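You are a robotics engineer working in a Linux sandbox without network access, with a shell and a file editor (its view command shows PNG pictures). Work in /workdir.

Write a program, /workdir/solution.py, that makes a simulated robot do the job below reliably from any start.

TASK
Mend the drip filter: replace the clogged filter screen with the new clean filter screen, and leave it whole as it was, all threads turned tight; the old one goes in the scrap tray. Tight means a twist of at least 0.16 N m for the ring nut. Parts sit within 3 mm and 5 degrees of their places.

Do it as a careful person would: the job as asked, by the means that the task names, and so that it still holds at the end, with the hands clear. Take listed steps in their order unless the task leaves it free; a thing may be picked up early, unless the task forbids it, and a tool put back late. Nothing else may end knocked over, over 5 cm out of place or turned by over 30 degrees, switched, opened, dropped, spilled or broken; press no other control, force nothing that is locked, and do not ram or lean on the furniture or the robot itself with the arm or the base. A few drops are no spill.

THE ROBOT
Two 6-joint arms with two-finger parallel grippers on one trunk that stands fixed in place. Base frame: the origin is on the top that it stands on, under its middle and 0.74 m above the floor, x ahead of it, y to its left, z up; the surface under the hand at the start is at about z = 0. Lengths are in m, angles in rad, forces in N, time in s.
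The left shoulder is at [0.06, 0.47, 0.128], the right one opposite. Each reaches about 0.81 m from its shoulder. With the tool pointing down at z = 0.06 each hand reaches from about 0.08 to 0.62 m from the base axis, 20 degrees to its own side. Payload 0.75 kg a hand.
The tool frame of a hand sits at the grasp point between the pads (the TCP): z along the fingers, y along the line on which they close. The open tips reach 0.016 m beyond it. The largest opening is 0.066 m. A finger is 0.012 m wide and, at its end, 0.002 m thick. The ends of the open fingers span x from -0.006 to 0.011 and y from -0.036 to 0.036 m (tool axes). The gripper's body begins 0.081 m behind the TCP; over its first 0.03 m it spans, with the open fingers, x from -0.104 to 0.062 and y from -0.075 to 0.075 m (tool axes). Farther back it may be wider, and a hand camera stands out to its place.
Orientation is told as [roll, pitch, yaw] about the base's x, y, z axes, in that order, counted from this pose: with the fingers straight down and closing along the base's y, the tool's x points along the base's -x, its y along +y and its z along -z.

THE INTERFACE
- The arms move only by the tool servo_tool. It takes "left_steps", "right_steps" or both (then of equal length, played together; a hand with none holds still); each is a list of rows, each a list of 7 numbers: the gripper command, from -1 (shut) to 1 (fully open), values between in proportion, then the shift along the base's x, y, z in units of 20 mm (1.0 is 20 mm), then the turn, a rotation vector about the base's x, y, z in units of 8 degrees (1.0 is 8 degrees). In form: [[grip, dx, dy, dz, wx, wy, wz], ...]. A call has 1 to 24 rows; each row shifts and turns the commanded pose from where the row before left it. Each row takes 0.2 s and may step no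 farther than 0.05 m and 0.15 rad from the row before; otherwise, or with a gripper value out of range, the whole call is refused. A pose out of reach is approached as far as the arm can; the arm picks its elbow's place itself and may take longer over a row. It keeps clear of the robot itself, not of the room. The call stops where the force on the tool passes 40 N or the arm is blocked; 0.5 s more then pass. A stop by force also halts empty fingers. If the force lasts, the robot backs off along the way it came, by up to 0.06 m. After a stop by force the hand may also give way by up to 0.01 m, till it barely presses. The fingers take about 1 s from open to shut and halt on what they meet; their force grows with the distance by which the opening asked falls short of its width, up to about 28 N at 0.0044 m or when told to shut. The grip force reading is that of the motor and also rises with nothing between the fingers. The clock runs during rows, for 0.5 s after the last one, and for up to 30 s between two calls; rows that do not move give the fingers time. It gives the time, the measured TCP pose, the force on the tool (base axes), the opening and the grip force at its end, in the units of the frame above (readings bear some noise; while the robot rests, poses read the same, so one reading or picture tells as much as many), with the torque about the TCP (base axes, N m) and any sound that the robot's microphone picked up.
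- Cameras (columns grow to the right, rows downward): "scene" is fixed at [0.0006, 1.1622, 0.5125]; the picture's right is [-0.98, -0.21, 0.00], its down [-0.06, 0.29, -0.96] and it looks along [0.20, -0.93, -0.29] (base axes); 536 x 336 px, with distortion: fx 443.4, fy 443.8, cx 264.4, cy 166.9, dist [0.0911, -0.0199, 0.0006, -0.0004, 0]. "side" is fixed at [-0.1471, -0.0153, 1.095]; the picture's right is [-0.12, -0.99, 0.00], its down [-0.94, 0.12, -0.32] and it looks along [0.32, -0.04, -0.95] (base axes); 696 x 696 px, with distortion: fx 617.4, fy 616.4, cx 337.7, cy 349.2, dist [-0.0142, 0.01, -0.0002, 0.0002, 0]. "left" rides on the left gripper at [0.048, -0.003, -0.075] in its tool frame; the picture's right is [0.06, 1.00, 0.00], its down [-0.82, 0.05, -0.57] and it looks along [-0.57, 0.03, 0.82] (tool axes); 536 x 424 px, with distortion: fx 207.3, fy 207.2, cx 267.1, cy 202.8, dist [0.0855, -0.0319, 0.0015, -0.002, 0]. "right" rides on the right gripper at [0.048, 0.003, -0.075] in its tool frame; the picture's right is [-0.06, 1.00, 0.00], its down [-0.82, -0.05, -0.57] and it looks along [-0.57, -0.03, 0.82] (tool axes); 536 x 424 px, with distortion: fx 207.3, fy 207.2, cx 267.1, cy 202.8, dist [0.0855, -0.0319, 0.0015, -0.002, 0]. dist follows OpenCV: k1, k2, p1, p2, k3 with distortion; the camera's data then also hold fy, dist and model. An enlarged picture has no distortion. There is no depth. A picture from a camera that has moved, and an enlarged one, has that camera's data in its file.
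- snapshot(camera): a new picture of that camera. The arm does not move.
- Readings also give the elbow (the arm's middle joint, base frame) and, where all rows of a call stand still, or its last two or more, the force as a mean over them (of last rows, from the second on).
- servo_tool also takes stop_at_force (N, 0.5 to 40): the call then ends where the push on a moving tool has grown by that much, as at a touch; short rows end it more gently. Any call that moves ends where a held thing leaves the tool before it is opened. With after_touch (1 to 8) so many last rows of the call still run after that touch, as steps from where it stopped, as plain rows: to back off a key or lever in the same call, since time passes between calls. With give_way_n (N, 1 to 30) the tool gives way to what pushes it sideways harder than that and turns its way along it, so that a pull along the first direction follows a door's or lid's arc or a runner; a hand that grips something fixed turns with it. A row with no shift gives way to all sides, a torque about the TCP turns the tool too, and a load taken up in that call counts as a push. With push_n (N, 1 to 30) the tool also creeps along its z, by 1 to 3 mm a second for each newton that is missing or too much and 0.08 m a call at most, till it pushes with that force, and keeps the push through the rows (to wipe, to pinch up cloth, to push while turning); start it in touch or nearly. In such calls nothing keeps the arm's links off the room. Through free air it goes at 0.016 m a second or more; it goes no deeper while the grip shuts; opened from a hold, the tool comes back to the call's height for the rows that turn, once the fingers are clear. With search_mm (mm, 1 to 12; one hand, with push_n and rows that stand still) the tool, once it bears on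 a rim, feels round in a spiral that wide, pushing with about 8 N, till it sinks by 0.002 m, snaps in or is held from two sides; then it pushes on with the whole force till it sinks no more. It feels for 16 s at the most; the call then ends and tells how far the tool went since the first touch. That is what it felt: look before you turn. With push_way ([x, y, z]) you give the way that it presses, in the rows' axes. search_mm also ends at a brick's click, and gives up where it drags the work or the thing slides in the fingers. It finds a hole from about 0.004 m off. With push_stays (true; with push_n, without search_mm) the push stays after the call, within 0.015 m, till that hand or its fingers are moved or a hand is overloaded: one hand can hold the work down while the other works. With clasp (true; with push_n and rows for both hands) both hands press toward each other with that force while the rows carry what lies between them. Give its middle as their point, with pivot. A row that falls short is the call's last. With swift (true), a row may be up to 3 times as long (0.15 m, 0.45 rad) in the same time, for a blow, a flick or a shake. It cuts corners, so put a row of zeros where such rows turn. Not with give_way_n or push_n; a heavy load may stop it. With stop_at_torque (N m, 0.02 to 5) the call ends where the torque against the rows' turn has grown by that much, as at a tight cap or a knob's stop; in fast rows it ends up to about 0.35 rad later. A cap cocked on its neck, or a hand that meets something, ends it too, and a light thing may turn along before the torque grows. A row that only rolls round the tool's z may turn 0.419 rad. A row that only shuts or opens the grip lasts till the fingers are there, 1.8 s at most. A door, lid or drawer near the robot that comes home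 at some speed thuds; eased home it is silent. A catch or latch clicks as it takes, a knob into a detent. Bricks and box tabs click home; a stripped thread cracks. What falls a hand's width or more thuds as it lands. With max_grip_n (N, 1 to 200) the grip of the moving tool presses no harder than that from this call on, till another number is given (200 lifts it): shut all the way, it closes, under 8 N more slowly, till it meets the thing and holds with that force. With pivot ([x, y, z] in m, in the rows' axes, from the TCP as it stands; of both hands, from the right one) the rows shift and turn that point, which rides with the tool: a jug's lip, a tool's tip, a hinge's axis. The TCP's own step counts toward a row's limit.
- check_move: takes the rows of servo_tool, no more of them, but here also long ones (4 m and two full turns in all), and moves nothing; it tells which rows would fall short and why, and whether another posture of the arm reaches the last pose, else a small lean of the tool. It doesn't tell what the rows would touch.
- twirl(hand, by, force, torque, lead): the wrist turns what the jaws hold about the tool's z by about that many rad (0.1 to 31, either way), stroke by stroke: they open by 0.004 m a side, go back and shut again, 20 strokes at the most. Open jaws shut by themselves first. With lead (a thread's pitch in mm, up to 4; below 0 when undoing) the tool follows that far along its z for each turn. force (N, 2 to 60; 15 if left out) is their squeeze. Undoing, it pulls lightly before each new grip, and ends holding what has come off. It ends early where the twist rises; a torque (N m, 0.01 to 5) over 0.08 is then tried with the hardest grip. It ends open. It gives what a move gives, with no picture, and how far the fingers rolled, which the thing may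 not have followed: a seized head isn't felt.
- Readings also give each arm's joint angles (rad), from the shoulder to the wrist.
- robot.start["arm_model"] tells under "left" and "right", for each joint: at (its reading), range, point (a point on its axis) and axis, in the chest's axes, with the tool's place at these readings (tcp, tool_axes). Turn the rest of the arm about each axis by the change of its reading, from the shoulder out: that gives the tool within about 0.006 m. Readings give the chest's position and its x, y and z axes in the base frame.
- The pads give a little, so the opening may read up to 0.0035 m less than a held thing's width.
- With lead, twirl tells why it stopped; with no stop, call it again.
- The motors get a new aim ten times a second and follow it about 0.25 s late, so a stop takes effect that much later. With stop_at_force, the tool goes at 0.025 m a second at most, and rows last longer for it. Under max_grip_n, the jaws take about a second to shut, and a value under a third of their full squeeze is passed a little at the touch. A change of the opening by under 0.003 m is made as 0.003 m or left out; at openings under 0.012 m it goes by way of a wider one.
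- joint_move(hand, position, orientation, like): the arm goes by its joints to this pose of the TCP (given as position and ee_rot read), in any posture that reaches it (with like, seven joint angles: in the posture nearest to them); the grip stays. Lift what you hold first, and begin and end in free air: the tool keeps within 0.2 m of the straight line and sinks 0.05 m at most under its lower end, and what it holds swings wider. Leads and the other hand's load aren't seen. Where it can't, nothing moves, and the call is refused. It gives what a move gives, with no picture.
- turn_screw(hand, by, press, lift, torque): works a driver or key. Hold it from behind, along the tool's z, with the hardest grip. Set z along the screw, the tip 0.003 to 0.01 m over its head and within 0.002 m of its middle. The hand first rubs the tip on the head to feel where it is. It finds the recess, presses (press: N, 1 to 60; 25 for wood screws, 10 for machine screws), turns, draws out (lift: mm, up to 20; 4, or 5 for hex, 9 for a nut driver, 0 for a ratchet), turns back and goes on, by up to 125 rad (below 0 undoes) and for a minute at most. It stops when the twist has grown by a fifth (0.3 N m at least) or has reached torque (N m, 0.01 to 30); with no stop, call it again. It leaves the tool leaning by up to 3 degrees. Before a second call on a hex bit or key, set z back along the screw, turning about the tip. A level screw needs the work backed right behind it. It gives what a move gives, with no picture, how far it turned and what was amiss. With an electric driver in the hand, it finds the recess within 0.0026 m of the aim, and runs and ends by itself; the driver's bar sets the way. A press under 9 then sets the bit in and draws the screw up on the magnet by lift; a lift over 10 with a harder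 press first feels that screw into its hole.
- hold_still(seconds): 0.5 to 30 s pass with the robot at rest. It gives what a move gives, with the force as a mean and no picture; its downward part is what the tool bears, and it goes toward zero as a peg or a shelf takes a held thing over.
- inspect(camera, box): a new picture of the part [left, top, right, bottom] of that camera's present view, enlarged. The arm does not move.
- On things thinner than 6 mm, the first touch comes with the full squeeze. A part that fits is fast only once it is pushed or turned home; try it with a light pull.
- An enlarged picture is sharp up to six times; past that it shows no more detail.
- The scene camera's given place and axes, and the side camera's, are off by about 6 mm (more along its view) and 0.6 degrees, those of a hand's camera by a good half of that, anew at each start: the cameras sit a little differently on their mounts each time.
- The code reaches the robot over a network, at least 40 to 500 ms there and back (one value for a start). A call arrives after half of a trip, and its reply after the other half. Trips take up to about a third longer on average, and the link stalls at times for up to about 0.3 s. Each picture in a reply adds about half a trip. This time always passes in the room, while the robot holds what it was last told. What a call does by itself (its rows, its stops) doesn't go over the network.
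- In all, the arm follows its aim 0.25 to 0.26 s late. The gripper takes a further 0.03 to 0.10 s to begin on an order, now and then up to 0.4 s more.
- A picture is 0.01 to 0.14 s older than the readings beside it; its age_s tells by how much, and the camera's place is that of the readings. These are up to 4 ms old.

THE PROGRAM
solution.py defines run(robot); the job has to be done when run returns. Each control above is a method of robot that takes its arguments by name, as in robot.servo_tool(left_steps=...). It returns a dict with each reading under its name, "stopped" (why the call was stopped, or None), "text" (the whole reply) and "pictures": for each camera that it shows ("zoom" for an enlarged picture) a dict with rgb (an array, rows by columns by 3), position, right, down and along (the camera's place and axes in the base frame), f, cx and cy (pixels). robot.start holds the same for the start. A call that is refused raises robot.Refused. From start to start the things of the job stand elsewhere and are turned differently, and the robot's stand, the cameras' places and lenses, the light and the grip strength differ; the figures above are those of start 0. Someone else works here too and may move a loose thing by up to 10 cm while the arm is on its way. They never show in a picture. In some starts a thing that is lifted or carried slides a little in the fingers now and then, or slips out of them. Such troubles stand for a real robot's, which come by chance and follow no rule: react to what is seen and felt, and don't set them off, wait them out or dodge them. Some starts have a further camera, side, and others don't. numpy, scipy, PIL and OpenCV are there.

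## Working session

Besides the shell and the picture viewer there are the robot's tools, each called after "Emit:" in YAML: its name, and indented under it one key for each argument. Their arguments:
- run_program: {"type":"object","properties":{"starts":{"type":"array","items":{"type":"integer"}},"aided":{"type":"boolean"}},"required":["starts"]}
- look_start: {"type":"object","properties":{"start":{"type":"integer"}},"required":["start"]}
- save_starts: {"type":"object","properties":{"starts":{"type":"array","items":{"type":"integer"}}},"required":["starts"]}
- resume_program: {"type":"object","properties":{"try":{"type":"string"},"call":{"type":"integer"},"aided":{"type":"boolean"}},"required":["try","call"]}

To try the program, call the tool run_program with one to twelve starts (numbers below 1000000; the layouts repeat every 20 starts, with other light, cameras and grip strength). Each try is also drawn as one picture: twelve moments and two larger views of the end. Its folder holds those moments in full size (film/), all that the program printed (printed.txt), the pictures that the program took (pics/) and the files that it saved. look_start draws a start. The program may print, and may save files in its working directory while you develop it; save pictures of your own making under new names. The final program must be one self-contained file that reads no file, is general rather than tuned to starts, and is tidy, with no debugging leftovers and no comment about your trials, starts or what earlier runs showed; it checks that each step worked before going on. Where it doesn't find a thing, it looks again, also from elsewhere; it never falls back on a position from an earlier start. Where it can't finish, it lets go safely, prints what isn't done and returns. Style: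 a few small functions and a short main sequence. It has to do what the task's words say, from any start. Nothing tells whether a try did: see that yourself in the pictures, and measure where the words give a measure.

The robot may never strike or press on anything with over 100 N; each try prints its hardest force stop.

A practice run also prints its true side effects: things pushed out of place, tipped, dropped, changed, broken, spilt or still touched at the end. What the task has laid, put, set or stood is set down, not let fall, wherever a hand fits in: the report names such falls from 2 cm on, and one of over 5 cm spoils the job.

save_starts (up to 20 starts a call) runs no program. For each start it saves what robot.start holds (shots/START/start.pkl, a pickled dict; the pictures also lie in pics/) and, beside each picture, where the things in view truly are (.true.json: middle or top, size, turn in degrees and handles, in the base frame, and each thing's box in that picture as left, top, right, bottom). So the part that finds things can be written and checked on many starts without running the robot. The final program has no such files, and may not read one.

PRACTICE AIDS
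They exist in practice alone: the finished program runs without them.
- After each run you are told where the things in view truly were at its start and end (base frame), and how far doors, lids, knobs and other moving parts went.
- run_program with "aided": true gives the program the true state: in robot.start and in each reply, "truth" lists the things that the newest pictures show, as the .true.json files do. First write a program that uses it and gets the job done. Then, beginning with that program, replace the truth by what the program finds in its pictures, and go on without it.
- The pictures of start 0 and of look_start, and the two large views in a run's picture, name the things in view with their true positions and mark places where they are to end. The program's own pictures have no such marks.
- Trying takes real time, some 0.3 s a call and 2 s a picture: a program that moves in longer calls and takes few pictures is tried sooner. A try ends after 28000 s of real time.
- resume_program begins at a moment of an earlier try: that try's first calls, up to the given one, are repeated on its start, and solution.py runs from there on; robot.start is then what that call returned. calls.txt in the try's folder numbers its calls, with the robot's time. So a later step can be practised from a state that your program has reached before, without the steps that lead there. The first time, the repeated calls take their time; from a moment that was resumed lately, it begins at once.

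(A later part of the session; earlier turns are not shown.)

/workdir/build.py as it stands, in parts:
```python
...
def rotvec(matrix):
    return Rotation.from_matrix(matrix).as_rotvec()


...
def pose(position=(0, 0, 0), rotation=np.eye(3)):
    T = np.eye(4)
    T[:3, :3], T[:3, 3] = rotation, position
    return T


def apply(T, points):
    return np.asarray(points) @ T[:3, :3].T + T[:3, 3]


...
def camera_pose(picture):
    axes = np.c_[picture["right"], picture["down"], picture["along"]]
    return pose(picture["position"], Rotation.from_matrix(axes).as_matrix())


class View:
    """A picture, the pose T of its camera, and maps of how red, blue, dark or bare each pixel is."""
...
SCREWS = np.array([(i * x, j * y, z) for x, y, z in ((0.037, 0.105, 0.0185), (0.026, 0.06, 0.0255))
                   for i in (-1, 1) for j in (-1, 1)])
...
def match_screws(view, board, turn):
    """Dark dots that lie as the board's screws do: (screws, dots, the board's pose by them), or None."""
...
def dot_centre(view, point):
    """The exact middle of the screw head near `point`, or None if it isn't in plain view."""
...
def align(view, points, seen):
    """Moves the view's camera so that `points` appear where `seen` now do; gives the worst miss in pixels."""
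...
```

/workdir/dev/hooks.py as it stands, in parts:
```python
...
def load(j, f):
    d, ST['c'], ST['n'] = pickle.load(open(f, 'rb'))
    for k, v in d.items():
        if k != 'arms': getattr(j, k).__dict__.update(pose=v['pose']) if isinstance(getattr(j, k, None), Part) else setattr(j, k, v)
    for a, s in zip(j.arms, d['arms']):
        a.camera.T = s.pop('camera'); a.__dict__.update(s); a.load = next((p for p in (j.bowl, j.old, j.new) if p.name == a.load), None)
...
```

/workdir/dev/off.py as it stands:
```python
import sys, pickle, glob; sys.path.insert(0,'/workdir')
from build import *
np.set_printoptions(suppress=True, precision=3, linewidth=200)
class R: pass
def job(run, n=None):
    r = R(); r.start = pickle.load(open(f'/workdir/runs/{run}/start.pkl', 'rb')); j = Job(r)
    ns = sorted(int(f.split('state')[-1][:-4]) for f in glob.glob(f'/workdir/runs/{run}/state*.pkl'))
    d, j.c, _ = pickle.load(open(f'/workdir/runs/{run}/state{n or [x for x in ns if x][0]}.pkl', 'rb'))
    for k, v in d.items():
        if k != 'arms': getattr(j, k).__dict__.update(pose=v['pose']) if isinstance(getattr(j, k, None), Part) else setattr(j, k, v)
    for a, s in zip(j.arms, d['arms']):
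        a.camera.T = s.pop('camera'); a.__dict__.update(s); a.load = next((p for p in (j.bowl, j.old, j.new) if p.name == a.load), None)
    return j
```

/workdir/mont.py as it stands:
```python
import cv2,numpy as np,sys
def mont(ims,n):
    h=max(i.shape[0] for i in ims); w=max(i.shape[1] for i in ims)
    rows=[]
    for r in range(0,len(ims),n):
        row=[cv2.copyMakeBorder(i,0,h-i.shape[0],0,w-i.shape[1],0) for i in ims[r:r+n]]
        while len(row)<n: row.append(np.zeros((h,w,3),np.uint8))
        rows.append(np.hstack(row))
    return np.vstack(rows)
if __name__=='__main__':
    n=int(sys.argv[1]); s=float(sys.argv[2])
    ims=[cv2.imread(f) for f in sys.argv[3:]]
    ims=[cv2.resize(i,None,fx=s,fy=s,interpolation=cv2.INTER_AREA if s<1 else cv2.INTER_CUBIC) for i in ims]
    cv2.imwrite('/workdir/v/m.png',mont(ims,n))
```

```bash
cd /workdir && echo "--- 2"; sed -n '/^[0-9]* undo_nut/,$p' runs/020_start2/log.txt | cut -c1-190 | head -32; echo "--- 1"; grep -v "^[0-9]* move" runs/020_start1/log.txt | cut -c1-200 | head -24; echo "--- 4";  sed -n '/===== scrap/,$p' runs/020_start4/log.txt | cut -c1-190 | head -12
```

```text
--- 2
78 undo_nut [([0.17, 0.0, 0.128], -110.0, 0), ([0.17, 0.0, 0.093], -119.0, 0)]
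78 plan bowl left tilt 6 yaw 2
78 travel left to [179.5 -0.5 216.7] strain 0.81 room 24
79 move l [176 -2 219] ln [5 3] y2 lagz 2 miss [1.6 -1.5 2.1] 
80 look fix [0.3 0.5 0.7] 0.4d
80 track bowl q 0.63 at [169.4 0.3 94.5] lean [-0.7 0.1] ERR [-0.6 0.3 1.5] tilt 0 yaw -119
81 move l [175 -3 213] ln [5 3] y2 miss [1.4 -2.9 2.2] sh
82 look fix [0.3 -0 0.1] 0.1d
82 track bowl q 0.62 at [169.6 0.5 94.8] lean [-0.5 0.1] ERR [-0.4 0.5 1.8] tilt 0 yaw -119
83 move l [171 2 132] ln [6 0] y2 miss [-2.2 1.6 -2.8] sh
84 look fix [-0.6 -1 -0.2] 0.6d
84 track bowl q 0.48 at [169.3 0.1 92.3] lean [-0.7 -0.1] ERR [-0.7 0.1 -0.7] tilt 0 yaw -119
85 move l [174 -1 136] ln [7 -0] y2 miss [1.5 -0.9 3.5] sh
86 look fix [0.1 0.4 0.1] 0.1d
86 track bowl q 0.44 at [169.9 0.1 92.5] lean [-0.6 -0.2] ERR [-0.1 0.1 -0.5] tilt 0 yaw -119
87 set_grip (-1,) l [174 -0 137] ln [7 -0] y2 lagz 0 Fz 2 w 38.0
88 move l [174 1 146] ln [6 1] y2 lagz -7 Fz -14 w 38.0 miss [0.4 0.7 -7.2] sh
89 STOP stopped in row 8 (left hand): the force on the tool passed its limit at 40 N (the readings are from after the stop); the commanded pose is now the mea
89 move l [173 -0 182] ln [5 3] y2 Fz 4 w 37.7 miss [-0.9 -0.3 -69.4] sh
90 look fix [0.4 0.1 -0.3] 0.3d
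90 TROUBLE check_load the bowl can't be made out in the fingers
90 ===== take_off_bowl
90 travel left to [283.8 46 101.4] strain 0.58 room 40
91 STOP stopped in row 6 (left hand): the arm was blocked; the commanded pose is now the measured one
91 move l [180 6 181] ln [3 -1] y4 Fz -8 w 37.8 miss [-98.3 -40.4 -0.4] 
91 TROUBLE travel the left arm was stopped on its way: stopped in row 6 (left hand): the arm was blocked; the commanded pose is now the measured one
91 ===== take_off_bowl
91 travel left to [283.8 46 101.4] strain 0.58 room 40
92 STOP stopped in row 6 (left hand): the arm was blocked; the commanded pose is now the measured one
92 move l [181 6 182] ln [2 -1] y4 Fz -2 w 37.8 miss [-97.3 -40 0.7] 
92 TROUBLE travel the left arm was stopped on its way: stopped in row 6 (left hand): the arm was blocked; the commanded pose is now the measured one
92 travel left to [283.8 46 101.4] strain 0.58 room 40
--- 1
0 ===== survey
12 sightings bowl 0.76@[327 6] 0.72@[334 6] 0.52@[661 140] 0.43@[665 139] 0.43@[660 143] 0.38@[331 6]
12 travel left to [203.3 79.3 342.8] strain 0.70 room 57
12 travel right to [280 -450 320] strain 0.69 room 34
15 travel right to [244.8 -68.9 297.6] strain 0.61 room 11
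15 travel left to [280 450 320] strain 0.69 room 34
18 travel left to [212.9 77.5 335.8] strain 0.68 room 50
18 travel right to [280 -450 320] strain 0.69 room 34
21 travel right to [240.5 -71.5 305.3] strain 0.62 room 19
21 travel left to [280 450 320] strain 0.69 room 34
24 travel left to [459.1 195.7 307.6] strain 0.57 room 22
24 travel right to [280 -450 320] strain 0.69 room 34
27 travel left to [476 191.7 292.3] strain 0.58 room 7
29 ===== survey
29 travel left to [280 450 320] strain 0.69 room 34
42 sightings bowl 0.77@[334 4] 0.77@[332 4] 0.55@[665 137] 0.55@[675 139] 0.55@[667 141] 0.20@[18 14]
42 travel left to [214.7 75.3 333.5] strain 0.68 room 47
42 travel right to [280 -450 320] strain 0.69 room 34
45 travel right to [234.5 -73.5 317.1] strain 0.65 room 31
45 travel left to [280 450 320] strain 0.69 room 34
48 travel left to [227 67.2 303.2] strain 0.62 room 17
48 travel right to [280 -450 320] strain 0.69 room 34
51 travel right to [222 -79.6 335.3] strain 0.68 room 49
51 travel left to [280 450 320] strain 0.69 room 34
--- 4
110 ===== scrap_old_screen
110 plan clogged screen left tilt 22 yaw -30
110 travel left to [320.2 -56.8 204.6] strain 0.93 room 25
110 travel right to [280 -450 320] strain 0.74 room 304
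111 move r [291 -441 320] ln [-0 0] y-0 lagz 0 miss [5.7 4 0.2] 
112 move l [321 -45 202] ln [19 -11] y-31 lagz -2 miss [-1.8 7 -2.3] 
114 TROUBLE look the filter's board isn't in view
114 ===== scrap_old_screen
114 plan clogged screen left tilt 22 yaw -30
114 travel left to [320.2 -56.8 204.6] strain 0.93 room 25
115 move l [322 -46 203] ln [19 -12] y-31 lagz -2 miss [-1.2 6.2 -1.6] 
117 TROUBLE look the filter's board isn't in view
```

```bash
cd /workdir && for s in 0 2; do echo "--- $s"; sed -n '1,/^[0-9]* undo_nut/p' runs/020_start$s/log.txt | grep -v "look" | tail -26 | cut -c1-150; done
```

```text
--- 0
59 move l [219 49 105] ln [-0 -0] y-180 miss [-0.2 -0.6 2.3] sh
60 set_grip (-1,) l [219 50 105] ln [-0 0] y-180 Fz 0 w 57.2
60 grip_nut [77.6 104.9] [([0.22, 0.05, 0.128], -109.0, 0), ([0.22, 0.05, 0.089], 78.0, 0)]
61 move l [221 50 108] ln [-1 3] y-3 lagz 1 Fz -6 w 57.2 miss [0.2 -0 1.2] 
62 set_grip (1.0,) l [221 50 108] ln [-1 3] y-3 lagz 1
63 nut_height 79.1 q 0.49 at [220 50 89.1] lean [0 0] ERR [0 0 -0.9] tilt 0 yaw -105
64 move l [218 49 102] ln [0 0] y-180 lagz -2 miss [-0.9 -1.2 -1.7] 
65 move l [220 50 105] ln [0 0] y180 miss [1 0.4 0.6] sh
66 set_grip (-1,) l [219 50 105] ln [0 -0] y-180 Fz -0 w 57.2
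66 grip_nut [79.1 104.7] [([0.22, 0.05, 0.128], -109.0, 0), ([0.22, 0.05, 0.09], -105.0, 0)]
67 move l [220 50 108] ln [-1 3] y-3 lagz 1 Fz -11 w 57.2 miss [-1 0.1 1.4] 
68 set_grip (1.0,) l [220 50 108] ln [-1 3] y-3 lagz 2
69 nut_height 80.6 q 0.52 at [220 50 90.6] lean [0 0] ERR [0 0 -1.4] tilt 0 yaw 72
70 move l [218 49 105] ln [-0 0] y-180 lagz -1 miss [-1.1 -1.1 -1] 
71 move l [218 50 108] ln [-0 0] y180 miss [-0.8 0.2 2.1] sh
72 set_grip (-1,) l [218 50 108] ln [-0 0] y180 lagz 0 Fz 0 w 58.0
72 grip_nut [80.6 107.7] [([0.22, 0.05, 0.128], -109.0, 0), ([0.22, 0.05, 0.092], 72.0, 0)]
73 move l [218 50 108] ln [-0 0] y180 lagz -13 Fz -17 w 58.0 miss [-0.9 -0.2 -12.6] 
74 STOP stopped in row 18 (left hand): the held thing left the tool; the commanded pose is now the measured one
74 move l [220 50 123] ln [0 3] y-54 Fz -2 w 37.8 miss [-0.7 -0 1.1] 
75 move l [220 49 119] ln [1 0] y-3 lagz 11 Fz 16 w 37.4 miss [-0.5 -0.8 11.3] 
76 set_grip (1.0,) l [221 45 118] ln [1 -1] y-3 lagz 10
77 move l [222 47 131] ln [1 1] y-2 lagz -9 miss [0.7 2.3 -8.6] 
78 move l [220 51 133] ln [1 2] y-3 lagz -7 miss [-0.7 1.4 -7] 
79 move l [223 48 206] ln [0 2] y-2 lagz -9 miss [-0.7 -2.1 -9.4] 
79 undo_nut [([0.22, 0.049, 0.128], -56.0, 0), ([0.22, 0.05, 0.092], 179.0, 0)]
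--- 2
57 move l [169 1 103] ln [-0 0] y-180 miss [-0.2 1.3 0.8] sh
58 set_grip (-1,) l [169 0 103] ln [-0 0] y-180 Fz -0 w 56.9
58 grip_nut [77.5 103.3] [([0.17, 0.0, 0.128], -110.0, 0), ([0.17, 0.0, 0.089], 76.0, 0)]
59 move l [171 -0 106] ln [-1 3] y-3 lagz 1 Fz -8 w 57.1 miss [0 -0.4 1.4] 
60 set_grip (1.0,) l [171 -1 107] ln [-1 3] y-2 lagz 2
61 nut_height 78.9 q 0.41 at [170 0 88.9] lean [0 0] ERR [0 0 -1.1] tilt 0 yaw -107
62 move l [167 -2 102] ln [0 0] y-180 lagz -2 miss [-1.6 -2.5 -1.8] 
63 move l [168 0 105] ln [0 0] y-180 miss [-1.5 0.2 0.7] sh
64 set_grip (-1,) l [168 0 105] ln [0 0] y-180 lagz 0 Fz -0 w 57.2
64 grip_nut [78.9 104.7] [([0.17, 0.0, 0.128], -110.0, 0), ([0.17, 0.0, 0.09], -107.0, 0)]
65 move l [173 -1 108] ln [-0 4] y-3 lagz 2 Fz -7 w 57.3 miss [1.7 -0.8 1.5] 
66 set_grip (1.0,) l [172 -1 108] ln [-1 4] y-3 lagz 2
67 nut_height 80.3 q 0.36 at [170 0 90.3] lean [0 0] ERR [0 0 -1.7] tilt 0 yaw 71
68 move l [169 -2 105] ln [0 0] y180 lagz -1 miss [0.2 -2.3 -0.7] 
69 move l [171 -1 109] ln [0 -0] y180 miss [1.7 -1.2 3.9] sh
70 move l [169 0 105] ln [0 -0] y-180 miss [-0.5 0.3 -0.4] sh
71 set_grip (-1,) l [169 0 105] ln [0 -0] y-180 Fz 0 w 57.8
71 grip_nut [80.3 104.9] [([0.17, 0.0, 0.128], -110.0, 0), ([0.17, 0.0, 0.092], 66.0, 0)]
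72 move l [169 0 107] ln [-0 1] y-180 lagz -11 Fz -21 w 57.9 miss [-0.4 0.3 -10.6] 
73 move l [170 -1 113] ln [-1 3] y-3 lagz -7 Fz -9 w 57.9 miss [-1.4 -0.6 -6.7] 
74 move l [170 -0 112] ln [-0 3] y-3 lagz 7 Fz 10 w 57.9 miss [-1.4 -0.4 7.4] 
75 set_grip (1.0,) l [170 -0 112] ln [-0 3] y-3 lagz 7
76 move l [170 0 146] ln [-1 5] y-3 lagz 6 miss [-0.4 0.6 6] 
77 move l [171 -2 137] ln [-1 4] y-3 lagz -3 miss [-0.2 -2.3 -3.1] 
78 move l [176 -2 216] ln [5 3] y2 lagz 0 miss [1.6 -1.8 0.5] 
78 undo_nut [([0.17, 0.0, 0.128], -110.0, 0), ([0.17, 0.0, 0.093], -119.0, 0)]
```

```bash
cd /workdir && echo "--- 0"; sed -n '/^120 undo_nut/,$p' runs/020_start0/log.txt | grep -v " look " | cut -c1-190 | tail -n +8 | head -70
```

```text
--- 0
125 move l [222 53 135] ln [6 -0] y-2 miss [-1 2.7 1.1] sh
126 track bowl q 0.46 at [220.2 50 92.3] lean [-0.4 -0.2] ERR [0.2 0 -0.7] tilt 0 yaw -10
127 move l [224 50 136] ln [6 -0] y-1 miss [-0.3 -0.2 2.9] sh
128 track bowl q 0.41 at [220.3 50.1 92.4] lean [-0.6 -0.2] ERR [0.3 0.1 -0.6] tilt 0 yaw -10
129 set_grip (-1,) l [223 49 135] ln [6 -1] y-1 lagz -0 Fz -0 w 38.2
130 move l [224 50 148] ln [6 1] y-2 lagz -4 Fz -2 w 37.8 miss [0.4 -0.2 -4.5] sh
131 move l [225 48 252] ln [6 0] y-2 Fz -6 w 37.8 miss [0.7 -2 0.9] sh
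132 check_load q 0.68 at [220.9 47.6 198.4] lean [-1 -0.3] ERR [-0.1 -0.4 -1.6] tilt 0 yaw -13 grip@ [0.3 0.5 62.7] tilt [5.4 0.1]
132 travel left to [339.3 100.5 103.1] strain 0.49 room 40
133 move l [335 100 251] ln [6 0] y0 lagz -0 Fz -7 w 37.8 miss [-1.8 0.7 -0.1] 
134 move l [335 100 109] ln [6 -1] y-0 lagz 6 Fz 4 w 37.8 miss [-1 1.1 5.8] 
135 check_load q 0.74 at [331.2 98.7 56] lean [-0.3 0.9] ERR [-4.8 4.7 -1] tilt 3 yaw -6 grip@ [0.6 0.5 62.4] tilt [5.4 0.1]
136 move l [335 102 72] ln [5 -0] y0 Fz -0 w 37.8 miss [-1.4 3.2 0.4] sh
137 move l [336 99 50] ln [5 -0] y-0 lagz 2 Fz 3 w 37.8 miss [-0.4 -0.1 2.2] sh
138 move l [338 97 49] ln [6 -0] y-0 lagz 7 Fz 9 w 38.2 miss [0.9 -2.3 7.1] sh
139 set_grip (1.0,) l [338 97 47] ln [6 -1] y-0 lagz 5
140 move l [338 97 120] ln [5 0] y-0 lagz -13 miss [0.1 0 -12.5] 
141 track bowl q 0.65 at [334.1 100.8 9.9] lean [-0.6 -0] ERR [-4.9 6.8 -0.1] tilt 0 yaw -5
141 ===== scrap_old_screen
141 plan clogged screen left tilt 11 yaw -1
141 travel left to [225.5 54.3 203.8] strain 0.61 room 24
142 move l [340 94 192] ln [5 0] y-1 lagz -12 miss [2.3 -3.1 -12] 
143 move l [225 44 198] ln [11 -0] y-2 lagz -6 miss [0.5 -5.6 -6] 
144 track clogged screen q 0.86 at [220.2 49.9 117.4] lean [0.1 0] ERR [0.2 -0.1 -3.6] tilt 0 yaw -90
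145 move l [226 47 187] ln [11 0] y-2 miss [1.5 -3.2 -4] sh
146 track clogged screen q 0.87 at [220 49.9 117.6] lean [-0.2 0] ERR [-0 -0.1 -3.4] tilt 0 yaw -90
147 move l [223 52 137] ln [11 -0] y-2 miss [-0.5 1.9 1] sh
148 track clogged screen q 0.66 at [220.1 49.7 119.2] lean [-0.9 -0] ERR [0.1 -0.3 -1.8] tilt 0 yaw -90
149 move l [224 49 138] ln [13 -1] y-1 miss [0.3 -0.6 0.8] sh
150 track clogged screen q 0.73 at [220.2 49.8 119.3] lean [-1 0.1] ERR [0.2 -0.2 -1.7] tilt 0 yaw -90
151 set_grip (-1,) l [224 50 138] ln [12 -1] y-1 lagz -0 Fz 1 w 22.7
152 move l [223 50 153] ln [12 0] y-2 lagz -4 Fz -2 w 22.7 miss [-0.5 -0.1 -4.4] sh
153 move l [224 49 198] ln [12 0] y-2 Fz -4 w 22.7 miss [0.1 -1.1 -4.5] sh
154 check_load q 0.53 at [219 48.8 179.5] lean [-0.4 -0.3] ERR [-1 -0.2 -0.5] tilt 0 yaw -91 grip@ [0.7 -0.4 60.3] tilt [11.6 0.1]
154 travel left to [232.7 286 241.5] strain 0.58 room 180
155 move l [227 278 252] ln [0 -1] y0 lagz 11 Fz 3 w 22.7 miss [1.4 -3.5 10.8] 
156 sightings scrap tray 0.84@[217 275] 0.29@[351 54] 0.11@[171 562]
156 spot scrap tray True at [209.7 270.4 16.5] lean [-0 -0] ERR [-0.3 0.4 2.5] tilt 0 yaw -90
157 check_load q 0.54 at [222.5 271.6 235.9] lean [9.4 3.5] ERR [-0.5 0.6 -1.1] tilt 11 yaw -89 grip@ [0.3 -0.4 60.5] tilt [11 0.1]
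157 travel left to [217.5 274.7 108.2] strain 0.47 room 55
158 move l [210 270 122] ln [-25 -0] y-1 lagz 14 Fz 4 w 22.7 miss [-0.2 -0.1 14.2] 
159 move l [210 271 85] ln [-25 -1] y-0 Fz 2 w 22.7 miss [-0.1 0.6 12.1] sh
160 move l [209 270 61] ln [-25 1] y-2 lagz 3 Fz 4 w 22.7 miss [-0.9 -0.3 2.6] 
161 set_grip (-1, 5) l [210 270 59] ln [-25 1] y-2 lagz 1 Fz 2 w 23.0
162 move l [228 271 21] ln [-26 1] y-2 lagz -0 Fz 3 w 23.4 miss [-6.3 1.3 -0.4] 
163 set_grip (0.3,) l [230 272 21] ln [-26 1] y-2 lagz -1 Fz 2 w 42.5
164 move l [227 273 80] ln [-27 2] y-2 lagz -5 Fz -7 w 42.5 miss [-3.7 1.4 -5.3] 
165 set_grip (1.0,) l [227 273 81] ln [-27 2] y-2 lagz -4
165 travel left to [236.1 276.1 215.9] strain 0.55 room 197
166 move l [227 273 210] ln [-1 1] y-0 lagz -6 miss [-1.8 1.1 -6.2] 
167 sightings scrap tray 0.91@[218 275] 0.38@[505 273] 0.14@[614 341]
167 spot scrap tray False at [209.7 270.4 16.5] lean [-0 -0] ERR [-1.3 0.4 2.5] tilt 0 yaw -90
167 ===== scrap_old_screen
167 travel left to [232.7 276.1 246.5] strain 0.56 room 228
168 move l [225 272 240] ln [-1 1] y-0 lagz -6 miss [-0.2 0.2 -6.1] 
169 sightings clogged screen 0.05@[208 163]
169 spot clogged screen False at [210.8 227.9 2.5] lean [0 -57.3] ERR [-8.2 -35.1 -13.5] tilt 90 yaw -86
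169 travel left to [280 450 320] strain 0.70 room 304
170 move l [267 445 318] ln [-0 -0] y-0 lagz -2 miss [-1.1 -1.8 -2.4] 
171 move l [264 163 316] ln [11 0] y-1 lagz -4 miss [-1.9 1.3 -3.8] 
173 move r [273 -155 315] ln [9 -1] y0 lagz -5 miss [-0.7 -0.9 -4.6] 
175 move l [217 173 315] ln [-5 1] y-1 lagz -5 miss [1.7 -6 -5.4] 
177 move r [227 -181 314] ln [-6 -1] y0 lagz -6 miss [3 4.4 -6.3] 
179 move l [158 189 317] ln [-19 1] y-0 lagz -3 miss [3.2 -4.9 -3.1] 
181 move r [168 -186 316] ln [-20 -1] y-0 lagz -4 miss [3.4 4.5 -4.3] 
182 sightings clogged screen 0.74@[198 -109] 0.73@[196 -106] 0.60@[198 -96] 0.45@[198 -94] 0.03@[216 156]
182 spot clogged screen True at [200.3 -114.2 40.6] lean [0 -0] ERR [-18.7 -377.2 24.6] tilt 90 yaw -86
182 TROUBLE plan the clogged screen is out of reach
182 ===== scrap_old_screen
182 travel right to [215.6 -114.6 217.4] strain 0.46 room 118
```

```bash
cd /workdir && cat > solution.py <<'E'
import numpy as np
from scipy.spatial.transform import Rotation
def show(tag, r):
    t = {t['name']: t for t in r.get('truth', [])}
    n = t.get('ring nut', {})
    print(tag, np.round(np.array(r['left_position'])*1000), round(np.degrees(r['left_ee_rot'][2])), r['left_force'], r['left_torque'][2], r['left_width'], n.get('centre'), n.get('yaw'), n.get('tilt'), (r['stopped'] or '')[:60])
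def run(robot):
    show('0', robot.start)
    ax = Rotation.from_euler('xyz', robot.start['left_ee_rot']).as_matrix()[:, 2]
    show('down', robot.servo_tool(left_steps=[[-1,0,0,-0.3,0,0,0]]))
    for i in range(7):
        show('turn', robot.servo_tool(left_steps=[[-1,0,0,0,*(ax*0.92).tolist()]]*2))
    for i in range(3):
        show('up', robot.servo_tool(left_steps=[[-1,0,0,0.3,0,0,0]]))
E
```

```text
(no output)
```

Emit:
resume_program:
  try: "016_start0"
  call: 81
  aided: true

```text
start 0: the program ran to its end; ended at 227 s after 11 calls; force stops 1, the hardest at 40 N; side effects: filter bowl is still touched; picture: runs/021_start0/film.png
truly, at the start (base frame, m): clean filter screen middle [0.189, -0.101, 0.043], turned 174.0 degrees; filter bowl middle [0.22, 0.05, 0.128], turned -90.0 degrees; ring nut middle [0.22, 0.05, 0.084], turned -90.0 degrees; clogged filter screen middle [0.22, 0.05, 0.121], turned -90.0 degrees; scrap tray top [0.21, 0.27, 0.004], turned -90.0 degrees; scrap tray middle [0.21, 0.27, 0.014], turned -90.0 degrees; drip filter leaflet middle [0.497, 0.131, 0.133], turned -105.0 degrees
truly, at the end (base frame, m): clean filter screen middle [0.189, -0.101, 0.043], turned 174.0 degrees; filter bowl middle [0.225, 0.048, 0.14], turned -70.0 degrees; ring nut middle [0.22, 0.051, 0.097], turned -114.0 degrees; clogged filter screen middle [0.222, 0.049, 0.121], turned -90.0 degrees; scrap tray top [0.21, 0.27, 0.004], turned -90.0 degrees; scrap tray middle [0.21, 0.27, 0.014], turned -90.0 degrees; drip filter leaflet middle [0.497, 0.131, 0.133], turned -105.0 degrees
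0 [228.  49. 106.] 179 [-0.6, 2.7, 0.3] -0.01 0.0572 [0.22, 0.05, 0.093] -118.0 0 
down [228.  49. 106.] 179 [0.9, -3.6, 9.6] 0.01 0.0572 [0.22, 0.05, 0.093] -118.0 0 
turn [230.  49. 106.] -170 [0.9, 4.0, 2.7] -0.7 0.0569 [0.22, 0.05, 0.093] -113.0 0 
turn [237.  54. 106.] -155 [1.1, 10.3, 4.7] -0.7 0.0554 [0.22, 0.05, 0.093] -113.0 0 
turn [241.  62. 106.] -137 [-1.0, 18.5, 9.0] -0.43 0.0497 [0.22, 0.05, 0.093] -114.0 0 
turn [252.  75. 106.] -123 [-4.7, 37.0, 10.0] -0.79 0.0245 [0.22, 0.05, 0.093] -150.0 0 
turn [247.  79. 107.] -112 [-6.6, 13.6, 3.1] -0.68 0.0241 [0.22, 0.05, 0.093] -140.0 0 
turn [240.  82. 107.] -99 [-13.3, 27.2, 4.9] -1.08 0.0238 [0.22, 0.05, 0.093] -128.0 0 
turn [233.  83. 108.] -87 [0.5, -3.0, 0.9] 0.05 0.0238 [0.22, 0.05, 0.093] -115.0 0 stopped in row 2 (left hand): the force on the tool passed i
up [233.  83. 110.] -88 [-1.8, 5.3, -4.9] 0.04 0.0238 [0.22, 0.05, 0.093] -114.0 0 
up [233.  84. 113.] -87 [-0.9, 3.2, -5.7] 0.0 0.0238 [0.22, 0.05, 0.095] -114.0 3 
up [233.  84. 118.] -88 [-0.5, 0.8, -6.9] 0.01 0.0238 [0.22, 0.051, 0.097] -114.0 8
```

```bash
cd /workdir
ls runs/020_start1/pics | grep -i zoom | head -8; ls runs/020_start4/pics | tail -8; sed -n 14,18p runs/020_start1/calls.txt
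```

```text
017_zoom.json
017_zoom.png
021_zoom.json
021_zoom.png
025_zoom.json
025_zoom.png
029_zoom.json
029_zoom.png
148_left.json
148_left.png
149_zoom.json
149_zoom.png
151_left.json
151_left.png
152_zoom.json
152_zoom.png
14 13.8 s servo_tool
15 13.8 s inspect
16 17.3 s servo_tool
17 20.4 s servo_tool
18 20.5 s inspect
```

```bash
cd /workdir && rm -f v/m.png; python3 mont.py 3 1 runs/020_start1/pics/017_zoom.png runs/020_start1/pics/021_zoom.png runs/020_start1/pics/029_zoom.png runs/020_start4/pics/148_left.png runs/020_start4/pics/149_zoom.png runs/020_start0/pics/$(ls runs/020_start0/pics | grep left.png | tail -12 | head -1); ls v/m.png; ls runs/020_start4/pics | wc -l
```

```text
v/m.png
80
```

View /workdir/v/m.png

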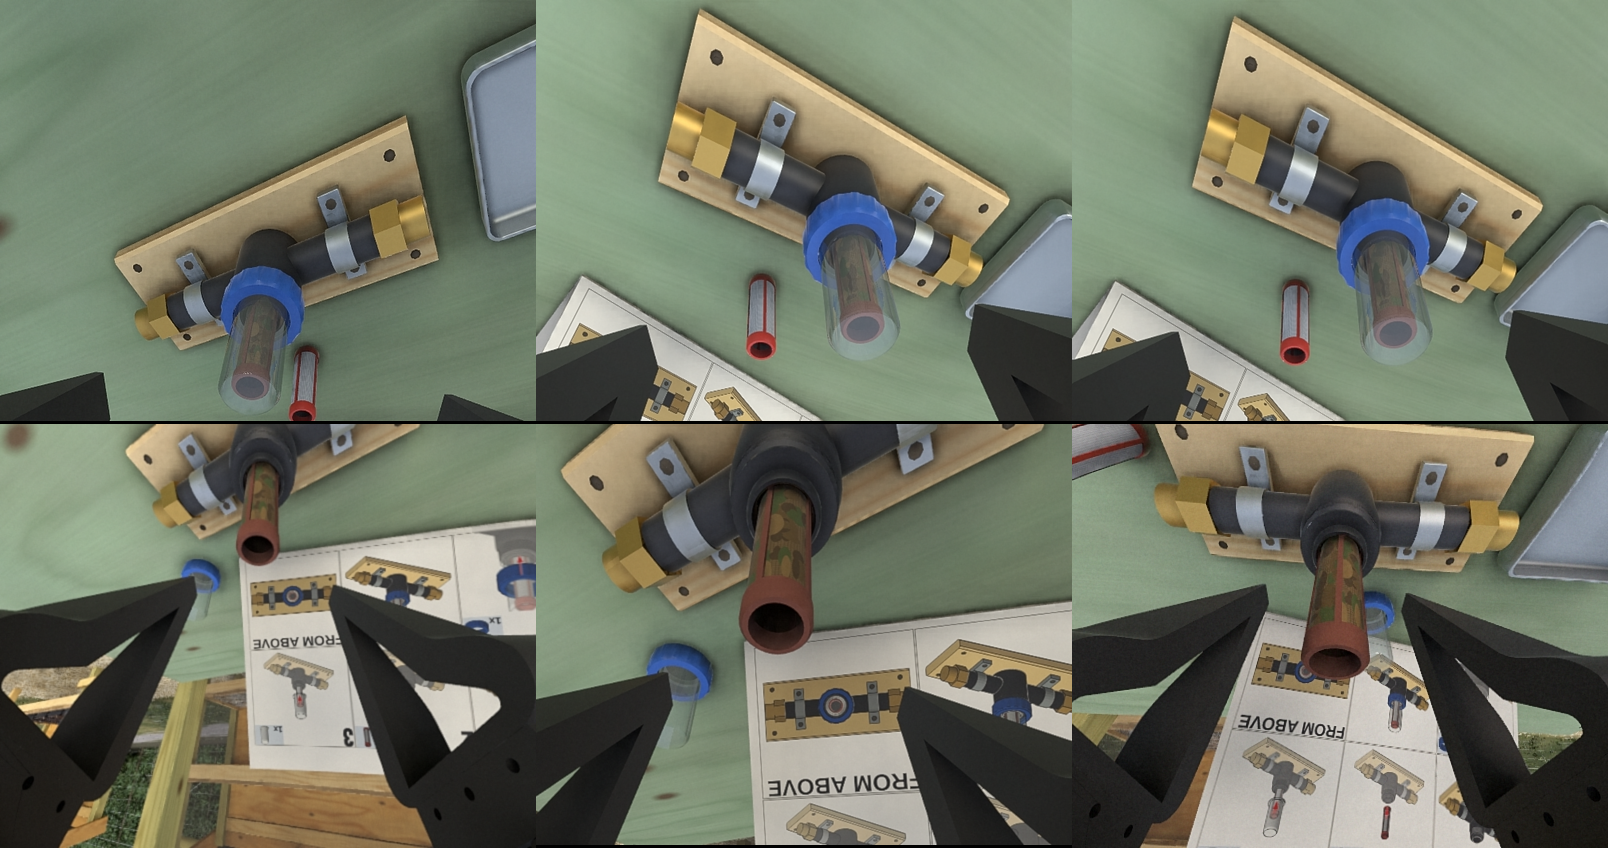

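```bash
cd /workdir && cat > dev/t12.py <<'E'
from off import *
import json, build
from PIL import Image
def pic(f):
    p=json.load(open(f+'.json')); p['rgb']=np.array(Image.open(f+'.png').convert('RGB')); return p
board=pose([.327,.006,0])
for i,n in enumerate(('017','021','029')):
    p=pic(f'/workdir/runs/020_start1/pics/{n}_zoom'); v=View(p,camera_pose(p))
    m=match_screws(v,board,np.pi/2)
    print(n,len(m[0]),m[2][:3,3],np.degrees(rotvec(m[2][:3,:3])))
    if i==0: board=m[2]
    m=match_screws(v,board,.25); print(m and len(m[0]))
    b=v.T; print(align(v,*m[:2]), (v.T-b)[:3,3],np.degrees(rotvec(v.T[:3,:3]@b[:3,:3].T)))
    for _ in range(2):
        pairs = [(screw, dot_centre(v, screw)) for screw in apply(board, SCREWS)]
        print([None if d is None else round(norm(s-d)*1000,1) for s,d in pairs])
        pairs = [(screw, dot) for screw, dot in pairs if dot is not None and norm(screw - dot) < 0.003]
        if len(pairs)>=4: print(align(v, *np.swapaxes(pairs, 0, 1)), (v.T-b)[:3,3],np.degrees(rotvec(v.T[:3,:3]@b[:3,:3].T)))
E
cd dev; python3 t12.py | sed 's/np.float64//g'
```

```text
017 6 [ 0.356 -0.007  0.   ] [ 0.     0.    -2.441]
6
0.5465485832287589 [0.04  0.014 0.003] [-1.829  4.82  -1.17 ]
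[(0.2), (0.3), (0.4), (0.2), (0.1), (0.2), None, None]
0.21012936126286386 [0.04  0.012 0.004] [-1.574  4.922 -1.074]
[(0.2), (0.1), (0.1), (0.0), (0.2), (0.1), None, None]
0.21005237470546062 [0.04  0.012 0.004] [-1.574  4.921 -1.074]
021 7 [0.333 0.013 0.   ] [0.    0.    0.782]
7
1.317893767443118 [ 0.036 -0.007 -0.003] [-0.425  2.383 -2.921]
[(0.3), (0.3), (0.2), (0.3), (0.2), (0.1), (0.9), None]
1.1401356634507775 [ 0.038 -0.007 -0.003] [-0.359  2.68  -2.882]
[(0.1), (0.2), (0.2), (0.1), (0.1), (0.1), (0.8), None]
1.1389844391935289 [ 0.038 -0.007 -0.003] [-0.358  2.68  -2.882]
029 7 [0.334 0.013 0.   ] [0.    0.    0.575]
7
1.0035945874671501 [ 0.037 -0.005 -0.002] [-0.593  2.571 -2.812]
[(0.4), (0.5), (0.2), (0.3), (0.2), (0.3), (0.7), None]
1.1884620111477573 [ 0.038 -0.007 -0.003] [-0.361  2.63  -2.747]
[(0.1), (0.2), (0.2), (0.1), (0.1), (0.1), (0.9), None]
1.1878289252727616 [ 0.038 -0.007 -0.003] [-0.361  2.63  -2.747]
```

```bash
cd /workdir && rm -f v/m.png; python3 dev/ov.py 020_start0 144 150 154 157 132 141; ls v/m.png
```

```text
v/m.png
```

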